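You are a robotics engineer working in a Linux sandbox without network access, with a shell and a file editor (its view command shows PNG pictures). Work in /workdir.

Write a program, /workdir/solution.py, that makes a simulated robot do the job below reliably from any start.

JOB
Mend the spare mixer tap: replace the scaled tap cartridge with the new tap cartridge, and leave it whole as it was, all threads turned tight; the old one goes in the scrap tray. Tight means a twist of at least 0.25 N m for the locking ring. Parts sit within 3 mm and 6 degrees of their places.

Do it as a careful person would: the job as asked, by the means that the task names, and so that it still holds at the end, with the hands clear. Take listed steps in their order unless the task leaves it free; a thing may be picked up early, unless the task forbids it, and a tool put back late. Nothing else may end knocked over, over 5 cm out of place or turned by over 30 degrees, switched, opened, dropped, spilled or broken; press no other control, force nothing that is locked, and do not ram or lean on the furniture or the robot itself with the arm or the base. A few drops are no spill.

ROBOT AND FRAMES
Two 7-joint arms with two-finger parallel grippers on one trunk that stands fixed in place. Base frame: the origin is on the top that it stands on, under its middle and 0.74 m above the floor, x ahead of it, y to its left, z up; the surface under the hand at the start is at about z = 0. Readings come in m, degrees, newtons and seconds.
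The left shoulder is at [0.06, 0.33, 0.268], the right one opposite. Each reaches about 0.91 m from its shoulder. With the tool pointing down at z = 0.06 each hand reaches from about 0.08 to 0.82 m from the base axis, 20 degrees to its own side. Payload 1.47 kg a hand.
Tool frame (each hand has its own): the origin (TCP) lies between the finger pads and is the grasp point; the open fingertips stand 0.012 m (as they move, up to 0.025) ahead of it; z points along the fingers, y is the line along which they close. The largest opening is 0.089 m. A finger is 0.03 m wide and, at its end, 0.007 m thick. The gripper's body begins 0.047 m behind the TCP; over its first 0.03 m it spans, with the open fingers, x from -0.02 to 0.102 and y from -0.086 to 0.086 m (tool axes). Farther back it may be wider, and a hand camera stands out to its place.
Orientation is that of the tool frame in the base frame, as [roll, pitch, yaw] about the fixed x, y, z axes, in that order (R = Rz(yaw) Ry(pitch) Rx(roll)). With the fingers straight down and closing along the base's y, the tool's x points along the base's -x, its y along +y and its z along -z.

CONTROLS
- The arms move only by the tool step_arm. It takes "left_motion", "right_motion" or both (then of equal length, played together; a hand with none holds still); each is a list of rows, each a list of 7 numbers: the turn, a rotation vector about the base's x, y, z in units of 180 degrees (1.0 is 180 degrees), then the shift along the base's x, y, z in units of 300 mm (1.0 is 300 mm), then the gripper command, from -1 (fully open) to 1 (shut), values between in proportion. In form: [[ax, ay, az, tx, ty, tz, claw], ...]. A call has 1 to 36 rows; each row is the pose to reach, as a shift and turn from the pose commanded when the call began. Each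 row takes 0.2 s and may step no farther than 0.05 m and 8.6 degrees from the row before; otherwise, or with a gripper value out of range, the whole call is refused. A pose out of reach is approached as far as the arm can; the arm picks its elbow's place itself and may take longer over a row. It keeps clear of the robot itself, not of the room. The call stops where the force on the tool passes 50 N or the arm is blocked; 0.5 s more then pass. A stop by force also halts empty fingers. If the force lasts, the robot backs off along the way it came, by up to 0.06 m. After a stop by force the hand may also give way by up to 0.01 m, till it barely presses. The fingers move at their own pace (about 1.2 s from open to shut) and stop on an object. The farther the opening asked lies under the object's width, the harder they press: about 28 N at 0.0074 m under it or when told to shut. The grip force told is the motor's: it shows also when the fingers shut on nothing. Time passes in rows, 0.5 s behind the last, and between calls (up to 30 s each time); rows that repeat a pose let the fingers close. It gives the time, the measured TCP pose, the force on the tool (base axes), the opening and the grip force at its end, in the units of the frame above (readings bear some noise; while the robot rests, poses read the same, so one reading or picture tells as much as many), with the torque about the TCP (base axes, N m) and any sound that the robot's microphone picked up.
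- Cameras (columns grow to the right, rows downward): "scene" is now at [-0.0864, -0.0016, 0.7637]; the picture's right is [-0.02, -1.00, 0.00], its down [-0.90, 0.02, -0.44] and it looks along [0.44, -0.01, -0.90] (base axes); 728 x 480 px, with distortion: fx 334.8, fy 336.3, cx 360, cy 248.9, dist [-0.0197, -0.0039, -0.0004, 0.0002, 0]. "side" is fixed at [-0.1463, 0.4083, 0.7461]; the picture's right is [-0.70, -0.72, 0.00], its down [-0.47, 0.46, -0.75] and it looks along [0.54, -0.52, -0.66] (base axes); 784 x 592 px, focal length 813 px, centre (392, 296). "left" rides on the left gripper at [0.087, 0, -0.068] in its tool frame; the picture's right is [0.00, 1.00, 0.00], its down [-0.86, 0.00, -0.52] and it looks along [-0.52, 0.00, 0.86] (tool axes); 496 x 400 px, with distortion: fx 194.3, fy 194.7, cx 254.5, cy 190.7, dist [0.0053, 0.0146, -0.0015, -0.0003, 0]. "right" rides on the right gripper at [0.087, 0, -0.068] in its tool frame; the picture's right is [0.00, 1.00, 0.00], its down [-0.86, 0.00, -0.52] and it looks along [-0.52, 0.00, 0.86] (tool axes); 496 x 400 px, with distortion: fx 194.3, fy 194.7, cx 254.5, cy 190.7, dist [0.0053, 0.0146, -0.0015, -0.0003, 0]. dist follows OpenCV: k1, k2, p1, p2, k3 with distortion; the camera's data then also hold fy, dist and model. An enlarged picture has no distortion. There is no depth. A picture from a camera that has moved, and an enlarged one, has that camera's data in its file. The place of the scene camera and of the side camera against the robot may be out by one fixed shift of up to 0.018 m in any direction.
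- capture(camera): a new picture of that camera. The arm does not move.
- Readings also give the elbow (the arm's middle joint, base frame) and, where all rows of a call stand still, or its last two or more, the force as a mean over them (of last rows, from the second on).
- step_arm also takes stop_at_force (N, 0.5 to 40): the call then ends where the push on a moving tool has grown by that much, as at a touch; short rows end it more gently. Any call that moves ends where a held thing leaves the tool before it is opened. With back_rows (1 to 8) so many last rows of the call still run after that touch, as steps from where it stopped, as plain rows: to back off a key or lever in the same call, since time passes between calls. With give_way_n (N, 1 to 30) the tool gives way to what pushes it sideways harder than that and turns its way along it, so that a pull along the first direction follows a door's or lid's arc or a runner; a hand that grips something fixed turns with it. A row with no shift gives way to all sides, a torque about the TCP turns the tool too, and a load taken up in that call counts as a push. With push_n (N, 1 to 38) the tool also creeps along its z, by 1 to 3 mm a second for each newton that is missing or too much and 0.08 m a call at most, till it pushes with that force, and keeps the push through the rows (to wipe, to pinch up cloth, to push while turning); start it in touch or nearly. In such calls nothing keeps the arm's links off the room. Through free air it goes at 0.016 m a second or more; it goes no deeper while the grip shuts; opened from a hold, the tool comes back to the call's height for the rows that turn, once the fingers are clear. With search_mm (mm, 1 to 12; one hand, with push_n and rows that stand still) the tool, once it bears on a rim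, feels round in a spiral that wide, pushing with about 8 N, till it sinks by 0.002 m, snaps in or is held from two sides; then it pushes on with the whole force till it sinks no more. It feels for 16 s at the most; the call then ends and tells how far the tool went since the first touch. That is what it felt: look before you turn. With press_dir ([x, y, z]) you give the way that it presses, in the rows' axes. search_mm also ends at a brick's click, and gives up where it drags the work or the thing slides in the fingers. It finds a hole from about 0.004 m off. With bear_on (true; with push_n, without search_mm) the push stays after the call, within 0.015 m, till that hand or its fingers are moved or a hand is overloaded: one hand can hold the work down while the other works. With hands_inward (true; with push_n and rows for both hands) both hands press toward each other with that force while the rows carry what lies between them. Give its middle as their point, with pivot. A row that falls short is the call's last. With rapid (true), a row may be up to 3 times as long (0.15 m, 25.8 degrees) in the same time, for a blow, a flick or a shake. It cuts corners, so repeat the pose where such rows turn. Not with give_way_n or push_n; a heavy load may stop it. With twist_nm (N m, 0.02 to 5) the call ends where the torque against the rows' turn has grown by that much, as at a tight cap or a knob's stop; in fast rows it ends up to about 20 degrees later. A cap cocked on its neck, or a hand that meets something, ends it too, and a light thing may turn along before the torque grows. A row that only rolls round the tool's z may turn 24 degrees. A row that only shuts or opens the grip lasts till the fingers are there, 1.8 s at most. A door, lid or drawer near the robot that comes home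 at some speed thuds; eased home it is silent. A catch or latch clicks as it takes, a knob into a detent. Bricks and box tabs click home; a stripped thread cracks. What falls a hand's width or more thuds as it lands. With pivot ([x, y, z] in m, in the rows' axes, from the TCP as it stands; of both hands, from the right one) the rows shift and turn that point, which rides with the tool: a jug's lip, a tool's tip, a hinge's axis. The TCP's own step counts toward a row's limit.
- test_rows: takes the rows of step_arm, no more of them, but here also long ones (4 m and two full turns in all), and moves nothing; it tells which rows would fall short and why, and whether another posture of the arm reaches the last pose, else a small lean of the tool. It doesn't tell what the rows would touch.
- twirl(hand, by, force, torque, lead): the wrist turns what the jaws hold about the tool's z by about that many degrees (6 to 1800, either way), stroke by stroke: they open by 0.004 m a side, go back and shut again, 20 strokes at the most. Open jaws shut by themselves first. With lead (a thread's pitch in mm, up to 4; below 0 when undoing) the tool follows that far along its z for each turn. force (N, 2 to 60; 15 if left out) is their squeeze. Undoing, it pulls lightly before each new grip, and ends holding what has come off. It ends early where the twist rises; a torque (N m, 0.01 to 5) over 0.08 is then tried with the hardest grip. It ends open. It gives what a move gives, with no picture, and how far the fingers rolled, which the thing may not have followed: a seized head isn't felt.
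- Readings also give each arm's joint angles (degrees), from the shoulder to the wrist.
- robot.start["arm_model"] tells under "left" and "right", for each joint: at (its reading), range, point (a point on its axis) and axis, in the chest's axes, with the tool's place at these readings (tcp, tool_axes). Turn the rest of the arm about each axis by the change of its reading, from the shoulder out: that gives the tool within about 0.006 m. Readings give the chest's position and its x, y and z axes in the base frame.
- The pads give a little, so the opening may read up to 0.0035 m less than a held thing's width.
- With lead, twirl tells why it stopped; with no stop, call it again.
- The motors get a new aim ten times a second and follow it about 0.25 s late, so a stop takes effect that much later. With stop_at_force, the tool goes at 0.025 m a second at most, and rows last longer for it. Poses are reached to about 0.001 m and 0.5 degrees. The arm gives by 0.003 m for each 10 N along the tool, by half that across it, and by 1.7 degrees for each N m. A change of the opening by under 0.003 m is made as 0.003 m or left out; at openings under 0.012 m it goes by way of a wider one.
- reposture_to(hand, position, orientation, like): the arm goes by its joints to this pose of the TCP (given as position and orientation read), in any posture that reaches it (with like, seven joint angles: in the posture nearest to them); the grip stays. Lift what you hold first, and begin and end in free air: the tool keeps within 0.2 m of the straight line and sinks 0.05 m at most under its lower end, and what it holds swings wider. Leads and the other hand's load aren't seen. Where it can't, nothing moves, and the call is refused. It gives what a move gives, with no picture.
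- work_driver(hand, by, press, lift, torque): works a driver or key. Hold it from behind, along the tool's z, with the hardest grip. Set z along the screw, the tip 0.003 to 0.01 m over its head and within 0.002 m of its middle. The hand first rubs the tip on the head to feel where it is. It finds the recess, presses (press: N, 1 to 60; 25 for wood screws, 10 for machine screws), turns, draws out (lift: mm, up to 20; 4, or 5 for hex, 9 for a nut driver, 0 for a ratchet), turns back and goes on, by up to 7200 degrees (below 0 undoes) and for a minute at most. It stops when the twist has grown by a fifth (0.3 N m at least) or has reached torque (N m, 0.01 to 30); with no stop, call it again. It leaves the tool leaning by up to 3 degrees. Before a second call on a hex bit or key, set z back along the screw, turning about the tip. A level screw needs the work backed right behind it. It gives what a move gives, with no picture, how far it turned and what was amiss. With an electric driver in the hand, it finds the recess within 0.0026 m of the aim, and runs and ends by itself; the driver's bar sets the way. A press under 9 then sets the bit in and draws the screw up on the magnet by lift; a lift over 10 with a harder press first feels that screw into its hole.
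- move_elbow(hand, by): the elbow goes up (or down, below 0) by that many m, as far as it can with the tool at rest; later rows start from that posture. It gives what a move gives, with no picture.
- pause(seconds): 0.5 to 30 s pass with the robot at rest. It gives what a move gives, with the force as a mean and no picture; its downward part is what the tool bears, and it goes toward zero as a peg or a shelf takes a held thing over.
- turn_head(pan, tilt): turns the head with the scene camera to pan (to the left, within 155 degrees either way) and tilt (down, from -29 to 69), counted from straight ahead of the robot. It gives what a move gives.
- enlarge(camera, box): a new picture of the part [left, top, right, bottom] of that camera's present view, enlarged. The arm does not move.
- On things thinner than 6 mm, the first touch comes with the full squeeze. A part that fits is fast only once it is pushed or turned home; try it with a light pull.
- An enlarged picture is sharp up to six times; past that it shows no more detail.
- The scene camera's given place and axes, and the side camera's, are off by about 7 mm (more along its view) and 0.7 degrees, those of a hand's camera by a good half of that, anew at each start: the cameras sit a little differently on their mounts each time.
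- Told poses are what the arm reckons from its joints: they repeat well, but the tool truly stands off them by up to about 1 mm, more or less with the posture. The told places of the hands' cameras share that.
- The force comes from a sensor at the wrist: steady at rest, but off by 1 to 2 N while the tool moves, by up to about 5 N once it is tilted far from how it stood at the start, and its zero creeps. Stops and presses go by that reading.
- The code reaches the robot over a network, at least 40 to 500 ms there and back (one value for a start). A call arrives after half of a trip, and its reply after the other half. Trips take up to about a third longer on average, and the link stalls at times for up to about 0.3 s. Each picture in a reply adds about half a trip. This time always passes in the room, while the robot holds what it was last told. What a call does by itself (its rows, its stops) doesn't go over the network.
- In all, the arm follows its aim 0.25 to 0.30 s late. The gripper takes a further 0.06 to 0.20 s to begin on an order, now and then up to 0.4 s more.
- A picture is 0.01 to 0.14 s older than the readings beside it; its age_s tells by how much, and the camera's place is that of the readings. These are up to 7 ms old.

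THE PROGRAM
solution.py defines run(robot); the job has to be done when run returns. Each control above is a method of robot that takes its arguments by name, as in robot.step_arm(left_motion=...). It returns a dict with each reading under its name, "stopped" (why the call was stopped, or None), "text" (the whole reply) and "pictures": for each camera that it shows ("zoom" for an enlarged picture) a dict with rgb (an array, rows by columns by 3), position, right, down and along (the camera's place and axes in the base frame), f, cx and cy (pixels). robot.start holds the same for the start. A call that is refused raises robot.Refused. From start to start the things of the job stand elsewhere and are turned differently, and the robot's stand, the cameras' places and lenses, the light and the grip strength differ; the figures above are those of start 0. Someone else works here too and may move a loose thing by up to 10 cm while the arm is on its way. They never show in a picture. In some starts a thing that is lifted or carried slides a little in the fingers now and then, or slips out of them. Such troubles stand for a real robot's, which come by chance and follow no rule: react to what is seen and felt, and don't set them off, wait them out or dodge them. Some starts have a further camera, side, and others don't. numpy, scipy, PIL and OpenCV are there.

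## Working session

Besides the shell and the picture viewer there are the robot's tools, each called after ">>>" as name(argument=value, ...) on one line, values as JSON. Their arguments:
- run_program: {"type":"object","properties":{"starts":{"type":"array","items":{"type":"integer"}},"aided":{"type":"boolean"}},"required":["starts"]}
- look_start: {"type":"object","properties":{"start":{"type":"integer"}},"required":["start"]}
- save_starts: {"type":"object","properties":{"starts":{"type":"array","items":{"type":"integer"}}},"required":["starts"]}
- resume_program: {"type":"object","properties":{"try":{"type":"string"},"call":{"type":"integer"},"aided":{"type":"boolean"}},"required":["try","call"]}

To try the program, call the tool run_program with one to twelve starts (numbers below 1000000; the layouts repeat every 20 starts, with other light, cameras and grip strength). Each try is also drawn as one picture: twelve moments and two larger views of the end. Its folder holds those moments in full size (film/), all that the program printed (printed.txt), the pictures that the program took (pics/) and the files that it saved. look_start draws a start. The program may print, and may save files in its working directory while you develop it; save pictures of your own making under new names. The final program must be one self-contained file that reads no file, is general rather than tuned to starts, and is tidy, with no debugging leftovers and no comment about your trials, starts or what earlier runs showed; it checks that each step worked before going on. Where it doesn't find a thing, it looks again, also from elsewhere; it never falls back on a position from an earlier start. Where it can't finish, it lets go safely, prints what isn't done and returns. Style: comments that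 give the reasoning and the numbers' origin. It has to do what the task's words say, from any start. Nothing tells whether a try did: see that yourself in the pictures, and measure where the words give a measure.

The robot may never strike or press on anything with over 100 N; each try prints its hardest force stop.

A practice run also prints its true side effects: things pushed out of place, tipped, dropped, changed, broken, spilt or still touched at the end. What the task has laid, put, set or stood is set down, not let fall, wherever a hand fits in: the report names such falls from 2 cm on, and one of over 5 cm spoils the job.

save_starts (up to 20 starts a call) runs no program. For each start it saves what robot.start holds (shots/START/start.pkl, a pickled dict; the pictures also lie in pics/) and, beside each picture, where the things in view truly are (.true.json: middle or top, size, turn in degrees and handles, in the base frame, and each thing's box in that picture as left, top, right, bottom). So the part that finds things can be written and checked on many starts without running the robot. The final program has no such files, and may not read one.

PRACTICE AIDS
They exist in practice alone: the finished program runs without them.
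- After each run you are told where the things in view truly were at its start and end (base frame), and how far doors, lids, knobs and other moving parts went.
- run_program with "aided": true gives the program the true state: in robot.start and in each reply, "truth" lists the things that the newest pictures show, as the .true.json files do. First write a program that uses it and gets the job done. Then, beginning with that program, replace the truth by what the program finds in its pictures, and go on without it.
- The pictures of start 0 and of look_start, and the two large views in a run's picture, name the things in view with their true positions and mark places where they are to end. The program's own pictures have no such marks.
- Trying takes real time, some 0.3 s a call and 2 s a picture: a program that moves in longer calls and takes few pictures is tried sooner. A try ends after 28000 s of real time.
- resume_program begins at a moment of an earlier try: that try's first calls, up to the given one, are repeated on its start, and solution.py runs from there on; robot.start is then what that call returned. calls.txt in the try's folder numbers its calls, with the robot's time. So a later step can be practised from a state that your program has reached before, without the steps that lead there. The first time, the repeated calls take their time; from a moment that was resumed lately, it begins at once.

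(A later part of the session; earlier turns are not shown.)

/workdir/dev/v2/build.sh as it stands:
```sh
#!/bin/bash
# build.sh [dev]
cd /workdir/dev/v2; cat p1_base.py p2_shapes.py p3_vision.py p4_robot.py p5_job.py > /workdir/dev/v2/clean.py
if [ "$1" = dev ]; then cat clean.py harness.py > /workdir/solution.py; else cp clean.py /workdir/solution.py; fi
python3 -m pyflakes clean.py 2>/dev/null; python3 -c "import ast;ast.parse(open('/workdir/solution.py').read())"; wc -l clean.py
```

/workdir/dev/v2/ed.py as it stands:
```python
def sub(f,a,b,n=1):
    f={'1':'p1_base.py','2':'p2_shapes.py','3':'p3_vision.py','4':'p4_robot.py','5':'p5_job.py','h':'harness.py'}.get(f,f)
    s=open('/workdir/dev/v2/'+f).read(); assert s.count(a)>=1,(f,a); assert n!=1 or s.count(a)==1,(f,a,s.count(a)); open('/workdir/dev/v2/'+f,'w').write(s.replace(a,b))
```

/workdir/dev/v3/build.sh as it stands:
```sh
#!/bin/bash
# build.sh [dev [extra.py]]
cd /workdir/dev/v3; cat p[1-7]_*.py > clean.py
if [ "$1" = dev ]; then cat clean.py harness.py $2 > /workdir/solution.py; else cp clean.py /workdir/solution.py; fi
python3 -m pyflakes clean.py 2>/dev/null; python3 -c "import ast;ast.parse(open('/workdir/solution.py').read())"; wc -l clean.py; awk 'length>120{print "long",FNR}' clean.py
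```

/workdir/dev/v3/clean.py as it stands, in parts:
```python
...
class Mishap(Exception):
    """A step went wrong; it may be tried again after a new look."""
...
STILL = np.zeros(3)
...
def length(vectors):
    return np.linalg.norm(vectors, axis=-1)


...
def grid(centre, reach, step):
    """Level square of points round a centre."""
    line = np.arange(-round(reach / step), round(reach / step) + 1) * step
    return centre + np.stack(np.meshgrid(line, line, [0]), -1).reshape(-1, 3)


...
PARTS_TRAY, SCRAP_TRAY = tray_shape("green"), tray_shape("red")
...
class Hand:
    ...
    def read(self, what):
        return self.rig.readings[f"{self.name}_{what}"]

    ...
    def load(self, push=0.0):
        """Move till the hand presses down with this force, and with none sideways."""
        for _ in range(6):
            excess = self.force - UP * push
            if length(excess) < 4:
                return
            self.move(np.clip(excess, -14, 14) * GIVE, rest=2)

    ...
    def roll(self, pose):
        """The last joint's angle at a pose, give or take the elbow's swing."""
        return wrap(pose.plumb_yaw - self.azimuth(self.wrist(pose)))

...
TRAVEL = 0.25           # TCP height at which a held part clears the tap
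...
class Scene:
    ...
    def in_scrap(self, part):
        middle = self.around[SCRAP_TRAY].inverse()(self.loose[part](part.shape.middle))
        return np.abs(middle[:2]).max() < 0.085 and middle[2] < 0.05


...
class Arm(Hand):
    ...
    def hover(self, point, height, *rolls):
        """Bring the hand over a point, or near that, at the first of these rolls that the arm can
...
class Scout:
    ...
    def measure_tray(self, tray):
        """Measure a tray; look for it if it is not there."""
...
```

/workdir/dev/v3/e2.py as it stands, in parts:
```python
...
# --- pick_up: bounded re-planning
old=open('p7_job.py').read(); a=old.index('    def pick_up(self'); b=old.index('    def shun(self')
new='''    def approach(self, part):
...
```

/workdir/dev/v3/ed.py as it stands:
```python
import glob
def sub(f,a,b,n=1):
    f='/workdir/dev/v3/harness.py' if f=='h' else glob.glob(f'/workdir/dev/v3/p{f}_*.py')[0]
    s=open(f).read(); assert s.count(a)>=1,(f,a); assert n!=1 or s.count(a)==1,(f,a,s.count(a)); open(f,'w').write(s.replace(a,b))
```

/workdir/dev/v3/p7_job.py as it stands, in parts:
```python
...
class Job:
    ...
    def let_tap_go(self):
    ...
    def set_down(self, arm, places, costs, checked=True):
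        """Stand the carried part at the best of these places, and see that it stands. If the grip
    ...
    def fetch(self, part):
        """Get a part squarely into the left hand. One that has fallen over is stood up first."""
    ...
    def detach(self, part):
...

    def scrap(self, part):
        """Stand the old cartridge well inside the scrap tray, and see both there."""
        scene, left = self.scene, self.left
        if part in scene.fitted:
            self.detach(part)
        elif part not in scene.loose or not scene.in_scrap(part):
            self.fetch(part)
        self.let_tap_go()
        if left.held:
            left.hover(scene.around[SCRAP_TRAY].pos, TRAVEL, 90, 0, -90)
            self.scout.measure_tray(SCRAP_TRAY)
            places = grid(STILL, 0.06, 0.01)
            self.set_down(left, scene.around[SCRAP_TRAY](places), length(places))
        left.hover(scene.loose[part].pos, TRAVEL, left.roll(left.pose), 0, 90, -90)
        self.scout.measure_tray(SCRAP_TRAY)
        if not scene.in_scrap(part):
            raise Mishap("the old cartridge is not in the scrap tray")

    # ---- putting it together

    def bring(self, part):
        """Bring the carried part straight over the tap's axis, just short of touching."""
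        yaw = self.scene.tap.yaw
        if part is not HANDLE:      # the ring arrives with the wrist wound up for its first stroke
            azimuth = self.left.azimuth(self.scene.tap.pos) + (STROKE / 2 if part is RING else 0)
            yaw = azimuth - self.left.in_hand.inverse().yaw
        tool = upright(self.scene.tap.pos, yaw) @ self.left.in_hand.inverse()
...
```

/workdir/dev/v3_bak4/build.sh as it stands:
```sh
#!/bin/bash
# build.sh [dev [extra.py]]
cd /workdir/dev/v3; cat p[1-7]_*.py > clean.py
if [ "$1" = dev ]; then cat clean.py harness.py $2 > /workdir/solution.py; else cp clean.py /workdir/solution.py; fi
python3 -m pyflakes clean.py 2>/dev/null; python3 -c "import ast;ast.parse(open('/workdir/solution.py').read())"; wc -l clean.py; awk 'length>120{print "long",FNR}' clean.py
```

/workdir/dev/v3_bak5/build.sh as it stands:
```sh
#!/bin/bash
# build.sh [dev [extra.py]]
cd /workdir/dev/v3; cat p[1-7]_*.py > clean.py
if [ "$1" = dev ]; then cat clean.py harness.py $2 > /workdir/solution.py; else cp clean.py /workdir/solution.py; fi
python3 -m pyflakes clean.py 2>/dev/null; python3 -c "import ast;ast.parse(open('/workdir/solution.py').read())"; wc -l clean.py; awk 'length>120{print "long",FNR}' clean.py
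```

View /workdir/pics/a.png

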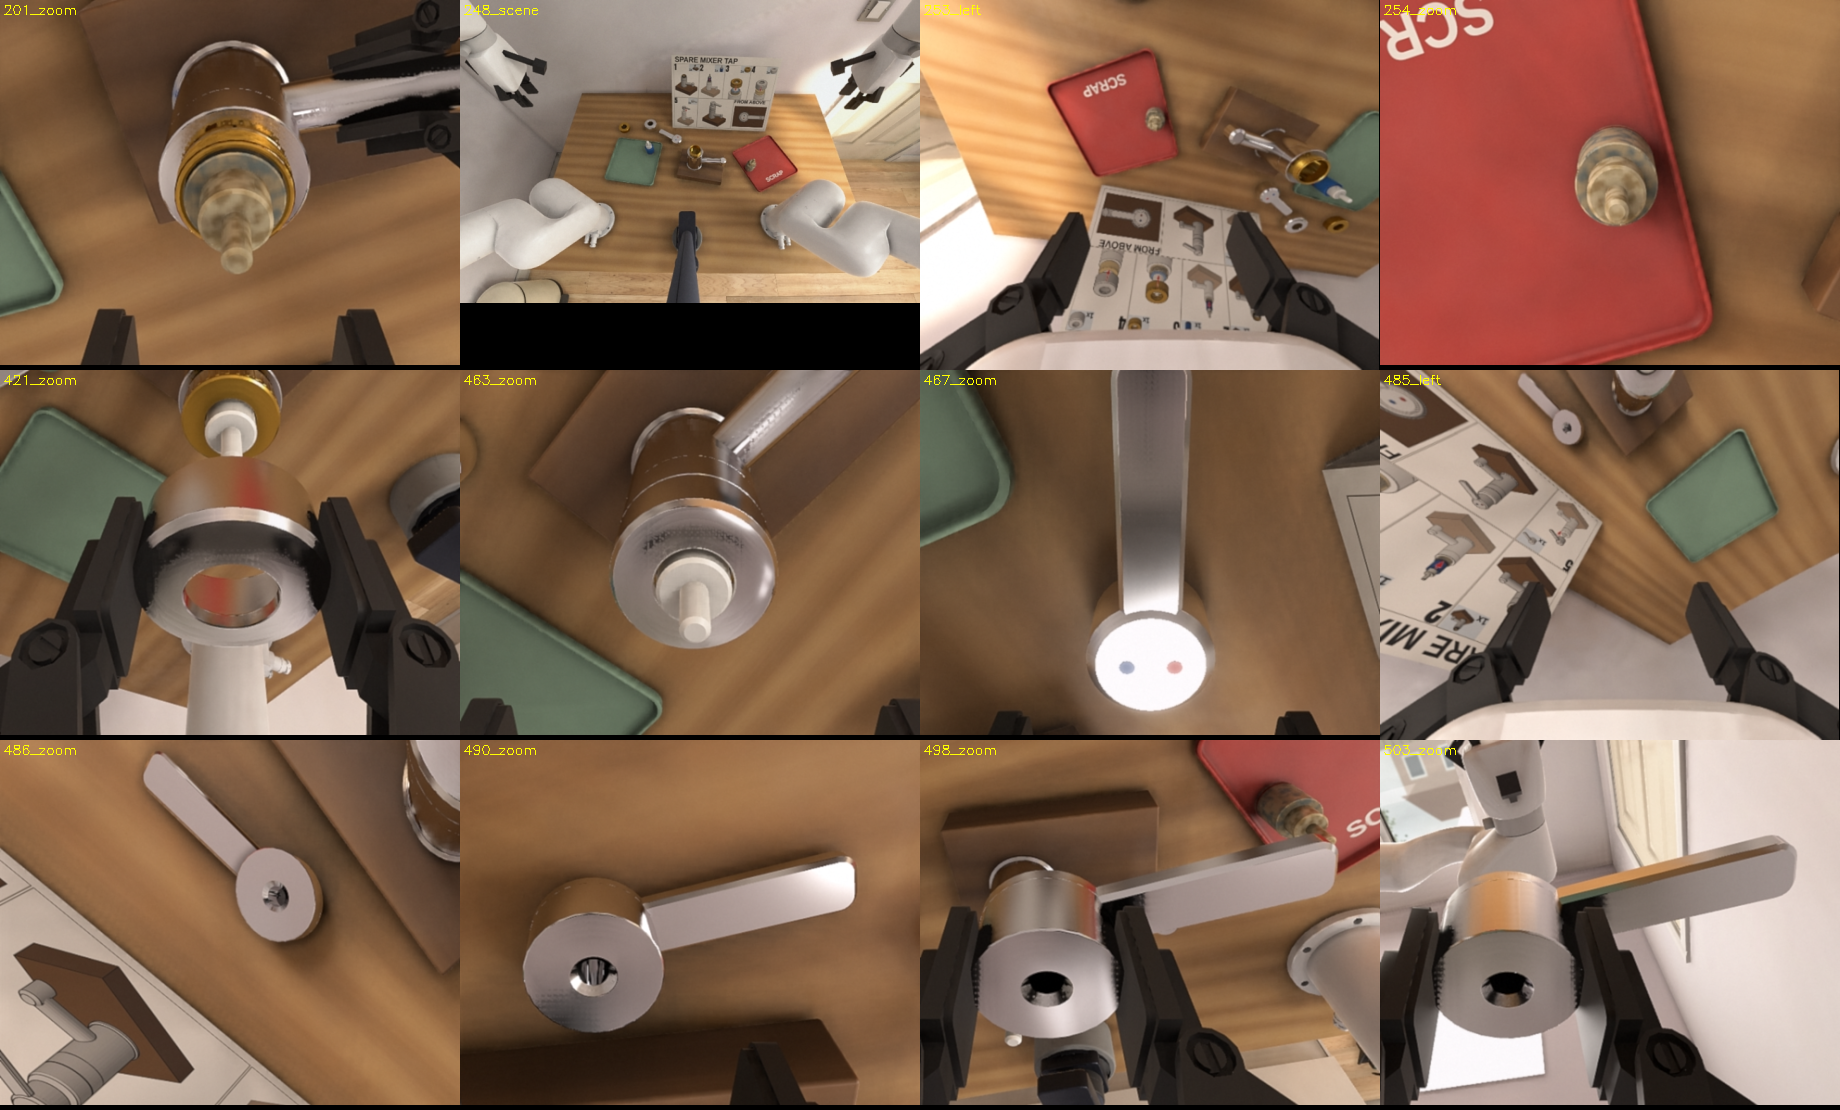

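```bash
cd /workdir/dev/v3; cat > e5.py <<'E'
from ed import sub
old=open('p7_job.py').read(); a=old.index('    def scrap(self'); b=old.index('    # ---- putting it together')
new='''    def scrap(self, part):
        """Stand the old cartridge well inside the scrap tray, and see both there. It is to be set down,
        so it is taken up again also if it has fallen into the tray."""
        scene, left = self.scene, self.left
        if part in scene.fitted:
            self.detach(part)
        else:
            self.fetch(part)
        self.let_tap_go()
        left.hover(scene.around[SCRAP_TRAY].pos, TRAVEL, 90, 0, -90)
        self.scout.measure_tray(SCRAP_TRAY)
        places = grid(STILL, 0.06, 0.01)
        self.set_down(left, scene.around[SCRAP_TRAY](places), length(places))
        left.hover(scene.loose[part].pos, TRAVEL, left.roll(left.pose), 0, 90, -90)
        self.scout.measure_tray(SCRAP_TRAY)
        if not scene.in_scrap(part):
            raise Mishap("the old cartridge is not in the scrap tray")

'''
open('p7_job.py','w').write(old[:a]+new+old[b:])
E
python3 e5.py; ./build.sh dev
```

```text
2131 clean.py
```

>>> run_program(starts=[77])

```text
start 77: the program ran to its end; ended at 782 s after 459 calls; force stops 0; side effects: none; picture: runs/047_start77/film.png
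truly, at the start (base frame, m): spare mixer tap middle [0.272, -0.056, 0.074], turned -100.0 degrees; new tap cartridge middle [0.351, 0.161, 0.042], turned -98.0 degrees; dome cover middle [0.277, -0.026, 0.148], turned -100.0 degrees; tap handle middle [0.271, -0.059, 0.182], turned -100.0 degrees; scrap tray top [0.303, -0.32, 0.004], turned -63.0 degrees; leaflet middle [0.562, -0.143, 0.133], turned -92.0 degrees; parts tray middle [0.305, 0.223, 0.006], turned -98.0 degrees
truly, at the end (base frame, m): spare mixer tap middle [0.272, -0.056, 0.074], turned -100.0 degrees; new tap cartridge middle [0.277, -0.026, 0.15], turned -126.0 degrees; dome cover middle [0.277, -0.026, 0.148], turned -45.0 degrees; tap handle middle [0.272, -0.059, 0.182], turned -99.0 degrees; scaled tap cartridge middle [0.242, -0.313, 0.042], turned -61.0 degrees; scrap tray top [0.303, -0.32, 0.004], turned -63.0 degrees; scrap tray middle [0.303, -0.32, 0.006], turned -63.0 degrees; parts tray middle [0.305, 0.223, 0.006], turned -98.0 degrees
The tap has its new cartridge and is whole again; the old one is in the scrap tray.
```

```bash
cd /workdir/runs/047_start77; grep -n "set_down(" log.txt; grep -n "^[0-9]* scrap" log.txt; k0=$(python3 -c "
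import pickle,glob
print([int(f[-8:-4]) for f in sorted(glob.glob('raw00*.pkl')) if pickle.load(open(f,'rb'))['name']=='scene'][-1])"); k=$(grep "set_down(left,\[169\]" log.txt | awk '{print $1}'); echo "047_start77 $k OLD $k0" | tee /workdir/dev/v3/tr.txt; cd /workdir/dev/v3; ./build.sh dev tr.py
```

```text
123:  77 set_down(left,[900],[900],True)
173:  102 set_down(left,[900],[900],True)
246:  151 set_down(left,[785],[785],True)
326:  205 set_down(left,[169],[169])
267:160 scrap(scaled cartridge)
047_start77 205 OLD 45
2131 clean.py
```

>>> resume_program(try="046_start77", call=209, aided=true)

```text
start 77: the program ran to its end; ended at 442 s after 44 calls; force stops 0; side effects: none; picture: runs/048_start77/film.png
truly, at the start (base frame, m): spare mixer tap middle [0.272, -0.056, 0.074], turned -100.0 degrees; new tap cartridge middle [0.351, 0.161, 0.042], turned -98.0 degrees; dome cover middle [0.277, -0.026, 0.148], turned -100.0 degrees; tap handle middle [0.271, -0.059, 0.182], turned -100.0 degrees; scrap tray top [0.303, -0.32, 0.004], turned -63.0 degrees; leaflet middle [0.562, -0.143, 0.133], turned -92.0 degrees; parts tray middle [0.305, 0.223, 0.006], turned -98.0 degrees
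truly, at the end (base frame, m): spare mixer tap middle [0.272, -0.056, 0.074], turned -100.0 degrees; new tap cartridge middle [0.351, 0.161, 0.042], turned -98.0 degrees; locking ring middle [0.47, 0.29, 0.009], turned 177.0 degrees; dome cover middle [0.48, 0.17, 0.014], turned 60.0 degrees; tap handle middle [0.416, 0.077, 0.016], turned 60.0 degrees; scaled tap cartridge middle [0.242, -0.306, 0.042], turned -170.0 degrees; scrap tray top [0.303, -0.32, 0.004], turned -63.0 degrees; scrap tray middle [0.303, -0.32, 0.006], turned -63.0 degrees; parts tray middle [0.305, 0.223, 0.006], turned -98.0 degrees
ok scaled cartridge
```

```bash
cd /workdir/dev/v3; rm -rf ../v3_bak6; cp -r . ../v3_bak6; ./build.sh dev drops.py
```

```text
2131 clean.py
```

>>> run_program(starts=[122,124,127,129,132,136], aided=true)

```text
start 122: the program ran to its end; ended at 1073 s after 541 calls; force stops 0; side effects: none; picture: runs/049_start122/film.png
truly, at the start (base frame, m): spare mixer tap middle [0.26, 0.052, 0.074], turned -109.0 degrees; new tap cartridge middle [0.424, 0.22, 0.042], turned -89.0 degrees; dome cover middle [0.269, 0.08, 0.148], turned -109.0 degrees; tap handle middle [0.258, 0.048, 0.182], turned -109.0 degrees; scrap tray top [0.334, -0.205, 0.004], turned -100.0 degrees; parts tray middle [0.368, 0.274, 0.006], turned -89.0 degrees; leaflet middle [0.61, 0.048, 0.133], turned -86.0 degrees
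truly, at the end (base frame, m): spare mixer tap middle [0.262, 0.049, 0.074], turned -105.0 degrees; new tap cartridge middle [0.36, 0.23, 0.042], turned -91.0 degrees; locking ring middle [0.38, 0.319, 0.013], turned -46.0 degrees; dome cover middle [0.43, 0.129, 0.014], turned 74.0 degrees; tap handle middle [0.406, -0.02, 0.016], turned -61.0 degrees; scaled tap cartridge middle [0.336, -0.206, 0.042], turned -134.0 degrees; scrap tray top [0.334, -0.205, 0.004], turned -100.0 degrees; parts tray middle [0.368, 0.274, 0.006], turned -89.0 degrees; scrap tray middle [0.334, -0.205, 0.006], turned -100.0 degrees
ok new cartridge
ok tap handle
ok dome cover
ok locking ring
ok scaled cartridge

start 124: the program ran to its end; ended at 2469 s after 842 calls; force stops 0; side effects: none; picture: runs/049_start124/film.png
truly, at the start (base frame, m): spare mixer tap middle [0.315, -0.009, 0.074], turned -84.0 degrees; new tap cartridge middle [0.322, 0.209, 0.042], turned -80.0 degrees; dome cover middle [0.312, 0.021, 0.148], turned -84.0 degrees; tap handle middle [0.316, -0.012, 0.182], turned -84.0 degrees; scrap tray top [0.258, -0.226, 0.004], turned -88.0 degrees; scrap tray middle [0.258, -0.226, 0.006], turned -88.0 degrees; leaflet middle [0.515, 0.049, 0.133], turned -85.0 degrees; parts tray middle [0.259, 0.254, 0.006], turned -80.0 degrees
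truly, at the end (base frame, m): spare mixer tap middle [0.315, -0.009, 0.074], turned -83.0 degrees; new tap cartridge middle [0.399, 0.33, 0.038], turned -126.0 degrees; locking ring middle [0.39, 0.43, 0.009], turned -154.0 degrees; dome cover middle [0.478, 0.38, 0.014], turned -41.0 degrees; tap handle middle [0.402, -0.06, 0.042], turned -167.0 degrees; scaled tap cartridge middle [0.26, -0.225, 0.042], turned 90.0 degrees; scrap tray top [0.258, -0.226, 0.004], turned -88.0 degrees; parts tray middle [0.26, 0.255, 0.006], turned -80.0 degrees; scrap tray middle [0.258, -0.226, 0.006], turned -88.0 degrees
ok new cartridge
FAIL tap handle the tap handle is not where it was
ok dome cover
ok locking ring
ok scaled cartridge

start 127: the program ran to its end; ended at 1311 s after 654 calls; force stops 0; side effects: none; picture: runs/049_start127/film.png
truly, at the start (base frame, m): spare mixer tap middle [0.298, -0.06, 0.074], turned -96.0 degrees; new tap cartridge middle [0.383, 0.115, 0.042], turned -91.0 degrees; dome cover middle [0.301, -0.03, 0.148], turned -96.0 degrees; tap handle middle [0.298, -0.064, 0.182], turned -96.0 degrees; scrap tray top [0.343, -0.321, 0.004], turned -109.0 degrees; leaflet middle [0.598, 0.001, 0.133], turned -86.0 degrees; parts tray middle [0.33, 0.171, 0.006], turned -91.0 degrees; scrap tray middle [0.343, -0.321, 0.006], turned -109.0 degrees
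truly, at the end (base frame, m): spare mixer tap middle [0.297, -0.06, 0.074], turned -94.0 degrees; new tap cartridge middle [0.311, 0.13, 0.042], turned 38.0 degrees; locking ring middle [0.45, -0.06, 0.009], turned 83.0 degrees; dome cover middle [0.48, 0.309, 0.014], turned -169.0 degrees; tap handle middle [0.137, -0.091, 0.016], turned 179.0 degrees; scaled tap cartridge middle [0.314, -0.253, 0.042], turned -4.0 degrees; scrap tray top [0.343, -0.321, 0.004], turned -109.0 degrees; scrap tray middle [0.343, -0.321, 0.006], turned -109.0 degrees
ok new cartridge
ok tap handle
ok dome cover
ok locking ring
ok scaled cartridge

start 129: the program ran to its end; ended at 1154 s after 591 calls; force stops 0; side effects: tap cartridge was dropped, not set down; tap nut was dropped, not set down; tap handle was dropped, not set down; tap worn was dropped, not set down; picture: runs/049_start129/film.png
truly, at the start (base frame, m): spare mixer tap middle [0.305, 0.041, 0.074], turned -76.0 degrees; new tap cartridge middle [0.382, 0.27, 0.042], turned -80.0 degrees; dome cover middle [0.298, 0.071, 0.148], turned -76.0 degrees; tap handle middle [0.306, 0.038, 0.182], turned -76.0 degrees; scrap tray top [0.292, -0.204, 0.004], turned -85.0 degrees; parts tray middle [0.318, 0.314, 0.006], turned -80.0 degrees; leaflet middle [0.563, -0.001, 0.133], turned -93.0 degrees
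truly, at the end (base frame, m): spare mixer tap middle [0.305, 0.041, 0.074], turned -76.0 degrees; new tap cartridge middle [0.401, 0.169, 0.038], turned 150.0 degrees; locking ring middle [0.45, 0.44, 0.009], turned -22.0 degrees; dome cover middle [0.48, 0.32, 0.014], turned 179.0 degrees; tap handle middle [0.331, 0.284, 0.02], turned -141.0 degrees; scaled tap cartridge middle [0.291, -0.204, 0.042], turned -36.0 degrees; scrap tray top [0.292, -0.204, 0.004], turned -85.0 degrees; parts tray middle [0.318, 0.313, 0.006], turned -80.0 degrees; scrap tray middle [0.292, -0.204, 0.006], turned -85.0 degrees
ok new cartridge
ok tap handle
ok dome cover
ok locking ring
ok scaled cartridge

start 132: the program ran to its end; ended at 1288 s after 635 calls; force stops 0; side effects: tap worn was dropped, not set down; tap handle was dropped, not set down; tap cartridge was dropped, not set down; picture: runs/049_start132/film.png
truly, at the start (base frame, m): spare mixer tap middle [0.173, 0.06, 0.074], turned -97.0 degrees; new tap cartridge middle [0.357, 0.219, 0.042], turned -89.0 degrees; dome cover middle [0.177, 0.09, 0.148], turned -97.0 degrees; tap handle middle [0.173, 0.057, 0.182], turned -97.0 degrees; scrap tray top [0.278, -0.205, 0.004], turned -88.0 degrees; leaflet middle [0.544, 0.043, 0.133], turned -82.0 degrees; parts tray middle [0.301, 0.273, 0.006], turned -89.0 degrees
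truly, at the end (base frame, m): spare mixer tap middle [0.172, 0.061, 0.074], turned -95.0 degrees; new tap cartridge middle [0.319, 0.044, 0.038], turned -95.0 degrees; locking ring middle [0.349, 0.25, 0.013], turned -92.0 degrees; dome cover middle [0.459, 0.359, 0.014], turned 96.0 degrees; tap handle middle [0.366, 0.092, 0.016], turned -60.0 degrees; scaled tap cartridge middle [0.278, -0.202, 0.042], turned -79.0 degrees; scrap tray top [0.278, -0.205, 0.004], turned -88.0 degrees; parts tray middle [0.301, 0.273, 0.006], turned -89.0 degrees; scrap tray middle [0.278, -0.205, 0.006], turned -88.0 degrees
ok new cartridge
ok tap handle
ok dome cover
ok locking ring
ok scaled cartridge

start 136: the program ran to its end; ended at 3001 s after 928 calls; force stops 0; side effects: none; picture: runs/049_start136/film.png
truly, at the start (base frame, m): spare mixer tap middle [0.332, 0.056, 0.074], turned -85.0 degrees; new tap cartridge middle [0.42, 0.257, 0.042], turned -81.0 degrees; dome cover middle [0.329, 0.086, 0.148], turned -85.0 degrees; tap handle middle [0.332, 0.052, 0.182], turned -85.0 degrees; scrap tray top [0.353, -0.218, 0.004], turned -101.0 degrees; parts tray middle [0.357, 0.303, 0.006], turned -81.0 degrees; leaflet middle [0.589, 0.062, 0.133], turned -90.0 degrees; scrap tray middle [0.353, -0.218, 0.006], turned -101.0 degrees
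truly, at the end (base frame, m): spare mixer tap middle [0.332, 0.056, 0.074], turned -84.0 degrees; new tap cartridge middle [0.362, 0.259, 0.042], turned 43.0 degrees; locking ring middle [0.371, 0.351, 0.013], turned -1.0 degrees; dome cover middle [0.499, 0.381, 0.014], turned 176.0 degrees; tap handle middle [0.499, 0.113, 0.05], turned 23.0 degrees; scaled tap cartridge middle [0.355, -0.215, 0.042], turned -92.0 degrees; scrap tray top [0.353, -0.218, 0.004], turned -101.0 degrees; parts tray middle [0.358, 0.303, 0.006], turned -81.0 degrees; scrap tray middle [0.353, -0.218, 0.006], turned -101.0 degrees
ok new cartridge
FAIL tap handle the tap handle is not where it was
ok dome cover
ok locking ring
ok scaled cartridge
```

```bash
cd /workdir/dev/v3; cat build.sh; ./build.sh; wc -l /workdir/solution.py; python3 -m pyflakes /workdir/solution.py 2>&1 | head; python3 -c "import ast;ast.parse(open('/workdir/solution.py').read())"; ls /workdir; ls /workdir/* | head -80
```

```text
#!/bin/bash
# build.sh [dev [extra.py]]
cd /workdir/dev/v3; cat p[1-7]_*.py > clean.py
if [ "$1" = dev ]; then cat clean.py harness.py $2 > /workdir/solution.py; else cp clean.py /workdir/solution.py; fi
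python3 -m pyflakes clean.py 2>/dev/null; python3 -c "import ast;ast.parse(open('/workdir/solution.py').read())"; wc -l clean.py; awk 'length>120{print "long",FNR}' clean.py
2131 clean.py
2131 /workdir/solution.py
python3.13: No module named pyflakes
dev
pics
runs
shots
solution.py
start0
/workdir/solution.py

/workdir/dev:
data.py
holdgeo.py
kin.py
lib0.py
mont.py
ov.py
prof.py
v1
v2
v3
v3_bak1
v3_bak2
v3_bak3
v3_bak4
v3_bak5
v3_bak6

/workdir/pics:
a.png
sheet0.png
sheet1.png
sheet2.png
sheet3.png

/workdir/runs:
002_start1
003_start0
004_start0
005_start6
006_start0
006_start11
006_start7
007_start0
008_start2
009_start2
010_start2
011_start2
012_start2
013_start2
014_start2
015_start2
016_start2
017_start2
018_start0
018_start11
018_start7
019_start10
019_start11
019_start12
019_start13
019_start14
019_start15
019_start17
019_start3
020_start1
020_start10
020_start11
020_start12
020_start13
020_start14
020_start17
020_start3
020_start4
020_start5
020_start6
020_start8
021_start0
021_start1
022_start10
022_start11
022_start14
022_start17
022_start2
022_start3
022_start4
022_start5
022_start6
```

>>> run_program(starts=[87,88,90,91,92,93,94,95,96,97,98,99])

```text
start 87: the program ran to its end; ended at 1005 s after 488 calls; force stops 0; side effects: none; picture: runs/050_start87/film.png
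truly, at the start (base frame, m): spare mixer tap middle [0.298, -0.06, 0.074], turned -96.0 degrees; new tap cartridge middle [0.383, 0.115, 0.042], turned -91.0 degrees; dome cover middle [0.301, -0.03, 0.148], turned -96.0 degrees; tap handle middle [0.298, -0.064, 0.182], turned -96.0 degrees; scrap tray top [0.344, -0.321, 0.004], turned -109.0 degrees; leaflet middle [0.598, 0.001, 0.133], turned -86.0 degrees; parts tray middle [0.329, 0.171, 0.006], turned -91.0 degrees; scrap tray middle [0.344, -0.321, 0.006], turned -109.0 degrees
truly, at the end (base frame, m): spare mixer tap middle [0.298, -0.06, 0.074], turned -96.0 degrees; new tap cartridge middle [0.301, -0.03, 0.15], turned -133.0 degrees; dome cover middle [0.302, -0.03, 0.148], turned 126.0 degrees; tap handle middle [0.299, -0.064, 0.182], turned -94.0 degrees; scaled tap cartridge middle [0.314, -0.257, 0.042], turned -29.0 degrees; scrap tray top [0.344, -0.321, 0.004], turned -109.0 degrees; scrap tray middle [0.344, -0.321, 0.006], turned -109.0 degrees
The tap has its new cartridge and is whole again; the old one is in the scrap tray.

start 88: the program ran to its end; ended at 799 s after 472 calls; force stops 0; side effects: none; picture: runs/050_start88/film.png
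truly, at the start (base frame, m): spare mixer tap middle [0.263, 0.054, 0.074], turned -77.0 degrees; new tap cartridge middle [0.388, 0.231, 0.042], turned -88.0 degrees; dome cover middle [0.256, 0.083, 0.148], turned -77.0 degrees; tap handle middle [0.264, 0.051, 0.182], turned -77.0 degrees; scrap tray top [0.358, -0.222, 0.004], turned -95.0 degrees; parts tray middle [0.331, 0.284, 0.006], turned -88.0 degrees; leaflet middle [0.613, 0.121, 0.133], turned -94.0 degrees
truly, at the end (base frame, m): spare mixer tap middle [0.263, 0.054, 0.074], turned -77.0 degrees; new tap cartridge middle [0.256, 0.083, 0.15], turned -126.0 degrees; locking ring middle [0.256, 0.083, 0.146], turned -81.0 degrees; dome cover middle [0.256, 0.083, 0.148], turned 142.0 degrees; tap handle middle [0.264, 0.051, 0.182], turned -76.0 degrees; scaled tap cartridge middle [0.359, -0.218, 0.042], turned -120.0 degrees; scrap tray top [0.358, -0.222, 0.004], turned -95.0 degrees; parts tray middle [0.331, 0.284, 0.006], turned -88.0 degrees; scrap tray middle [0.358, -0.222, 0.006], turned -95.0 degrees
The tap has its new cartridge and is whole again; the old one is in the scrap tray.

start 90: the program ran to its end; ended at 876 s after 465 calls; force stops 0; side effects: none; picture: runs/050_start90/film.png
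truly, at the start (base frame, m): spare mixer tap middle [0.351, -0.065, 0.074], turned -90.0 degrees; new tap cartridge middle [0.328, 0.123, 0.042], turned -97.0 degrees; dome cover middle [0.351, -0.035, 0.148], turned -90.0 degrees; tap handle middle [0.351, -0.069, 0.182], turned -90.0 degrees; scrap tray top [0.296, -0.281, 0.004], turned -96.0 degrees; parts tray middle [0.28, 0.184, 0.006], turned -97.0 degrees; leaflet middle [0.539, -0.126, 0.133], turned -89.0 degrees; scrap tray middle [0.296, -0.281, 0.006], turned -96.0 degrees
truly, at the end (base frame, m): spare mixer tap middle [0.351, -0.065, 0.074], turned -89.0 degrees; new tap cartridge middle [0.35, -0.035, 0.15], turned -104.0 degrees; dome cover middle [0.351, -0.035, 0.148], turned 167.0 degrees; tap handle middle [0.352, -0.068, 0.182], turned -88.0 degrees; scaled tap cartridge middle [0.3, -0.26, 0.042], turned -90.0 degrees; scrap tray top [0.296, -0.281, 0.004], turned -96.0 degrees; scrap tray middle [0.296, -0.281, 0.006], turned -96.0 degrees; parts tray middle [0.28, 0.184, 0.006], turned -97.0 degrees
The tap has its new cartridge and is whole again; the old one is in the scrap tray.

start 91: the program ran to its end; ended at 892 s after 503 calls; force stops 0; side effects: none; picture: runs/050_start91/film.png
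truly, at the start (base frame, m): spare mixer tap middle [0.168, 0.056, 0.074], turned -107.0 degrees; new tap cartridge middle [0.333, 0.225, 0.042], turned -93.0 degrees; dome cover middle [0.177, 0.085, 0.148], turned -107.0 degrees; tap handle middle [0.167, 0.053, 0.182], turned -107.0 degrees; scrap tray top [0.28, -0.212, 0.004], turned -99.0 degrees; parts tray middle [0.281, 0.283, 0.006], turned -93.0 degrees; leaflet middle [0.549, -0.033, 0.133], turned -82.0 degrees
truly, at the end (base frame, m): spare mixer tap middle [0.169, 0.056, 0.074], turned -108.0 degrees; new tap cartridge middle [0.178, 0.084, 0.15], turned -144.0 degrees; locking ring middle [0.178, 0.085, 0.146], turned 147.0 degrees; dome cover middle [0.178, 0.085, 0.148], turned 129.0 degrees; tap handle middle [0.168, 0.053, 0.182], turned -109.0 degrees; scaled tap cartridge middle [0.281, -0.21, 0.042], turned 180.0 degrees; scrap tray top [0.28, -0.212, 0.004], turned -99.0 degrees; parts tray middle [0.281, 0.283, 0.006], turned -93.0 degrees; scrap tray middle [0.28, -0.212, 0.006], turned -99.0 degrees
The tap has its new cartridge and is whole again; the old one is in the scrap tray.

start 92: the program ran to its end; ended at 936 s after 458 calls; force stops 0; side effects: none; picture: runs/050_start92/film.png
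truly, at the start (base frame, m): spare mixer tap middle [0.173, 0.06, 0.074], turned -97.0 degrees; new tap cartridge middle [0.357, 0.219, 0.042], turned -89.0 degrees; dome cover middle [0.177, 0.09, 0.148], turned -97.0 degrees; tap handle middle [0.173, 0.056, 0.182], turned -97.0 degrees; scrap tray top [0.278, -0.205, 0.004], turned -88.0 degrees; parts tray middle [0.301, 0.273, 0.006], turned -89.0 degrees; leaflet middle [0.544, 0.043, 0.133], turned -82.0 degrees
truly, at the end (base frame, m): spare mixer tap middle [0.172, 0.059, 0.074], turned -98.0 degrees; new tap cartridge middle [0.176, 0.089, 0.15], turned -124.0 degrees; dome cover middle [0.176, 0.089, 0.148], turned 174.0 degrees; tap handle middle [0.172, 0.056, 0.182], turned -97.0 degrees; scaled tap cartridge middle [0.279, -0.202, 0.042], turned -150.0 degrees; scrap tray top [0.278, -0.205, 0.004], turned -88.0 degrees; parts tray middle [0.301, 0.273, 0.006], turned -89.0 degrees; scrap tray middle [0.278, -0.205, 0.006], turned -88.0 degrees
The tap has its new cartridge and is whole again; the old one is in the scrap tray.

start 93: the program ran to its end; ended at 764 s after 466 calls; force stops 0; side effects: none; picture: runs/050_start93/film.png
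truly, at the start (base frame, m): spare mixer tap middle [0.234, 0.003, 0.074], turned -104.0 degrees; new tap cartridge middle [0.427, 0.195, 0.042], turned -96.0 degrees; dome cover middle [0.241, 0.032, 0.148], turned -104.0 degrees; tap handle middle [0.233, 0.0, 0.182], turned -104.0 degrees; scrap tray top [0.37, -0.26, 0.004], turned -88.0 degrees; leaflet middle [0.606, -0.1, 0.133], turned -96.0 degrees; scrap tray middle [0.37, -0.26, 0.006], turned -88.0 degrees; parts tray middle [0.378, 0.255, 0.006], turned -96.0 degrees
truly, at the end (base frame, m): spare mixer tap middle [0.234, 0.003, 0.074], turned -104.0 degrees; new tap cartridge middle [0.241, 0.033, 0.15], turned -138.0 degrees; locking ring middle [0.241, 0.033, 0.146], turned -108.0 degrees; dome cover middle [0.241, 0.033, 0.148], turned -71.0 degrees; tap handle middle [0.233, 0.0, 0.182], turned -103.0 degrees; scaled tap cartridge middle [0.371, -0.248, 0.042], turned -150.0 degrees; scrap tray top [0.37, -0.26, 0.004], turned -88.0 degrees; scrap tray middle [0.37, -0.26, 0.006], turned -88.0 degrees; parts tray middle [0.378, 0.255, 0.006], turned -96.0 degrees
The tap has its new cartridge and is whole again; the old one is in the scrap tray.

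start 94: the program ran to its end; ended at 834 s after 481 calls; force stops 0; side effects: none; picture: runs/050_start94/film.png
truly, at the start (base frame, m): spare mixer tap middle [0.335, -0.008, 0.074], turned -41.0 degrees; new tap cartridge middle [0.379, 0.184, 0.042], turned -97.0 degrees; dome cover middle [0.312, 0.012, 0.148], turned -41.0 degrees; tap handle middle [0.337, -0.011, 0.182], turned -41.0 degrees; scrap tray top [0.295, -0.245, 0.004], turned -91.0 degrees; scrap tray middle [0.295, -0.245, 0.006], turned -91.0 degrees; parts tray middle [0.33, 0.245, 0.006], turned -97.0 degrees; leaflet middle [0.566, -0.036, 0.133], turned -92.0 degrees
truly, at the end (base frame, m): spare mixer tap middle [0.335, -0.008, 0.074], turned -42.0 degrees; new tap cartridge middle [0.312, 0.012, 0.15], turned -114.0 degrees; locking ring middle [0.312, 0.012, 0.146], turned 19.0 degrees; dome cover middle [0.312, 0.012, 0.148], turned 102.0 degrees; tap handle middle [0.337, -0.011, 0.182], turned -42.0 degrees; scaled tap cartridge middle [0.296, -0.244, 0.042], turned -151.0 degrees; scrap tray top [0.295, -0.245, 0.004], turned -91.0 degrees; parts tray middle [0.33, 0.245, 0.006], turned -97.0 degrees; scrap tray middle [0.295, -0.245, 0.006], turned -91.0 degrees
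The tap has its new cartridge and is whole again; the old one is in the scrap tray.

start 95: the program ran to its end; ended at 861 s after 464 calls; force stops 0; side effects: none; picture: runs/050_start95/film.png
truly, at the start (base frame, m): spare mixer tap middle [0.191, 0.059, 0.074], turned -89.0 degrees; new tap cartridge middle [0.414, 0.246, 0.042], turned -84.0 degrees; dome cover middle [0.191, 0.089, 0.148], turned -89.0 degrees; tap handle middle [0.192, 0.056, 0.182], turned -89.0 degrees; scrap tray top [0.33, -0.183, 0.004], turned -93.0 degrees; parts tray middle [0.354, 0.295, 0.006], turned -84.0 degrees; leaflet middle [0.605, -0.009, 0.133], turned -84.0 degrees
truly, at the end (base frame, m): spare mixer tap middle [0.191, 0.06, 0.074], turned -90.0 degrees; new tap cartridge middle [0.192, 0.09, 0.15], turned -132.0 degrees; locking ring middle [0.191, 0.09, 0.146], turned -91.0 degrees; dome cover middle [0.191, 0.09, 0.148], turned 88.0 degrees; tap handle middle [0.192, 0.056, 0.182], turned -89.0 degrees; scaled tap cartridge middle [0.33, -0.181, 0.042], turned -150.0 degrees; scrap tray top [0.33, -0.183, 0.004], turned -93.0 degrees; parts tray middle [0.354, 0.295, 0.006], turned -84.0 degrees; scrap tray middle [0.33, -0.183, 0.006], turned -93.0 degrees
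The tap has its new cartridge and is whole again; the old one is in the scrap tray.

start 96: the program ran to its end; ended at 750 s after 462 calls; force stops 0; side effects: none; picture: runs/050_start96/film.png
truly, at the start (base frame, m): spare mixer tap middle [0.332, 0.056, 0.074], turned -85.0 degrees; new tap cartridge middle [0.42, 0.257, 0.042], turned -81.0 degrees; dome cover middle [0.329, 0.086, 0.148], turned -85.0 degrees; tap handle middle [0.332, 0.052, 0.182], turned -85.0 degrees; scrap tray top [0.353, -0.218, 0.004], turned -101.0 degrees; parts tray middle [0.357, 0.303, 0.006], turned -81.0 degrees; leaflet middle [0.589, 0.062, 0.133], turned -90.0 degrees
truly, at the end (base frame, m): spare mixer tap middle [0.331, 0.056, 0.074], turned -84.0 degrees; new tap cartridge middle [0.328, 0.086, 0.15], turned -96.0 degrees; dome cover middle [0.328, 0.086, 0.148], turned 149.0 degrees; tap handle middle [0.332, 0.053, 0.182], turned -83.0 degrees; scaled tap cartridge middle [0.355, -0.217, 0.042], turned 120.0 degrees; scrap tray top [0.353, -0.218, 0.004], turned -101.0 degrees; parts tray middle [0.357, 0.302, 0.006], turned -81.0 degrees; scrap tray middle [0.353, -0.218, 0.006], turned -101.0 degrees
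The tap has its new cartridge and is whole again; the old one is in the scrap tray.

start 97: the program ran to its end; ended at 965 s after 534 calls; force stops 0; side effects: none; picture: runs/050_start97/film.png
truly, at the start (base frame, m): spare mixer tap middle [0.272, -0.056, 0.074], turned -100.0 degrees; new tap cartridge middle [0.351, 0.161, 0.042], turned -98.0 degrees; dome cover middle [0.277, -0.026, 0.148], turned -100.0 degrees; tap handle middle [0.271, -0.059, 0.182], turned -100.0 degrees; scrap tray top [0.303, -0.32, 0.004], turned -63.0 degrees; leaflet middle [0.562, -0.142, 0.133], turned -92.0 degrees; scrap tray middle [0.303, -0.32, 0.006], turned -63.0 degrees; parts tray middle [0.304, 0.223, 0.006], turned -98.0 degrees
truly, at the end (base frame, m): spare mixer tap middle [0.272, -0.056, 0.074], turned -100.0 degrees; new tap cartridge middle [0.277, -0.026, 0.15], turned -127.0 degrees; dome cover middle [0.277, -0.026, 0.148], turned -43.0 degrees; tap handle middle [0.272, -0.059, 0.182], turned -98.0 degrees; scaled tap cartridge middle [0.239, -0.305, 0.042], turned -21.0 degrees; scrap tray top [0.303, -0.32, 0.004], turned -63.0 degrees; scrap tray middle [0.303, -0.32, 0.006], turned -63.0 degrees; parts tray middle [0.304, 0.223, 0.006], turned -98.0 degrees
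The tap has its new cartridge and is whole again; the old one is in the scrap tray.

start 98: the program ran to its end; ended at 839 s after 491 calls; force stops 0; side effects: none; picture: runs/050_start98/film.png
truly, at the start (base frame, m): spare mixer tap middle [0.267, 0.063, 0.074], turned -85.0 degrees; new tap cartridge middle [0.408, 0.251, 0.042], turned -89.0 degrees; dome cover middle [0.264, 0.093, 0.148], turned -85.0 degrees; tap handle middle [0.267, 0.06, 0.182], turned -85.0 degrees; scrap tray top [0.335, -0.161, 0.004], turned -94.0 degrees; leaflet middle [0.599, -0.013, 0.133], turned -97.0 degrees; parts tray middle [0.352, 0.305, 0.006], turned -89.0 degrees; scrap tray middle [0.335, -0.161, 0.006], turned -94.0 degrees
truly, at the end (base frame, m): spare mixer tap middle [0.267, 0.063, 0.074], turned -85.0 degrees; new tap cartridge middle [0.265, 0.093, 0.15], turned -124.0 degrees; dome cover middle [0.264, 0.093, 0.148], turned -176.0 degrees; tap handle middle [0.268, 0.06, 0.182], turned -84.0 degrees; scaled tap cartridge middle [0.337, -0.159, 0.042], turned 120.0 degrees; scrap tray top [0.335, -0.161, 0.004], turned -94.0 degrees; parts tray middle [0.353, 0.306, 0.006], turned -89.0 degrees
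The tap has its new cartridge and is whole again; the old one is in the scrap tray.

start 99: the program ran to its end; ended at 1090 s after 507 calls; force stops 0; side effects: none; picture: runs/050_start99/film.png
truly, at the start (base frame, m): spare mixer tap middle [0.267, 0.038, 0.074], turned -87.0 degrees; new tap cartridge middle [0.415, 0.24, 0.042], turned -80.0 degrees; dome cover middle [0.265, 0.068, 0.148], turned -87.0 degrees; tap handle middle [0.267, 0.035, 0.182], turned -87.0 degrees; scrap tray top [0.35, -0.196, 0.004], turned -84.0 degrees; leaflet middle [0.602, 0.029, 0.133], turned -84.0 degrees; scrap tray middle [0.35, -0.196, 0.006], turned -84.0 degrees; parts tray middle [0.352, 0.285, 0.006], turned -80.0 degrees
truly, at the end (base frame, m): spare mixer tap middle [0.267, 0.037, 0.074], turned -87.0 degrees; new tap cartridge middle [0.266, 0.067, 0.15], turned -103.0 degrees; locking ring middle [0.266, 0.067, 0.146], turned -91.0 degrees; dome cover middle [0.266, 0.067, 0.148], turned -18.0 degrees; tap handle middle [0.268, 0.034, 0.182], turned -87.0 degrees; scaled tap cartridge middle [0.35, -0.193, 0.042], turned -149.0 degrees; scrap tray top [0.35, -0.196, 0.004], turned -84.0 degrees; parts tray middle [0.352, 0.285, 0.006], turned -80.0 degrees; scrap tray middle [0.35, -0.196, 0.006], turned -84.0 degrees
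The tap has its new cartridge and is whole again; the old one is in the scrap tray.
```

```bash
cd /workdir/runs; for d in 050_*; do echo "== $d"; cat $d/printed.txt; done; ls 050_start87 050_start87/film
```

```text
== 050_start87
The tap has its new cartridge and is whole again; the old one is in the scrap tray.
== 050_start88
The tap has its new cartridge and is whole again; the old one is in the scrap tray.
== 050_start90
The tap has its new cartridge and is whole again; the old one is in the scrap tray.
== 050_start91
The tap has its new cartridge and is whole again; the old one is in the scrap tray.
== 050_start92
The tap has its new cartridge and is whole again; the old one is in the scrap tray.
== 050_start93
The tap has its new cartridge and is whole again; the old one is in the scrap tray.
== 050_start94
The tap has its new cartridge and is whole again; the old one is in the scrap tray.
== 050_start95
The tap has its new cartridge and is whole again; the old one is in the scrap tray.
== 050_start96
The tap has its new cartridge and is whole again; the old one is in the scrap tray.
== 050_start97
The tap has its new cartridge and is whole again; the old one is in the scrap tray.
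== 050_start98
The tap has its new cartridge and is whole again; the old one is in the scrap tray.
== 050_start99
The tap has its new cartridge and is whole again; the old one is in the scrap tray.
050_start87:
calls.txt
film
film.png
pics
printed.txt
solution.py

050_start87/film:
00_0s.png
01_19s.png
02_72s.png
03_116s.png
04_164s.png
05_231s.png
06_327s.png
07_452s.png
08_588s.png
09_736s.png
10_863s.png
11_1005s.png
```

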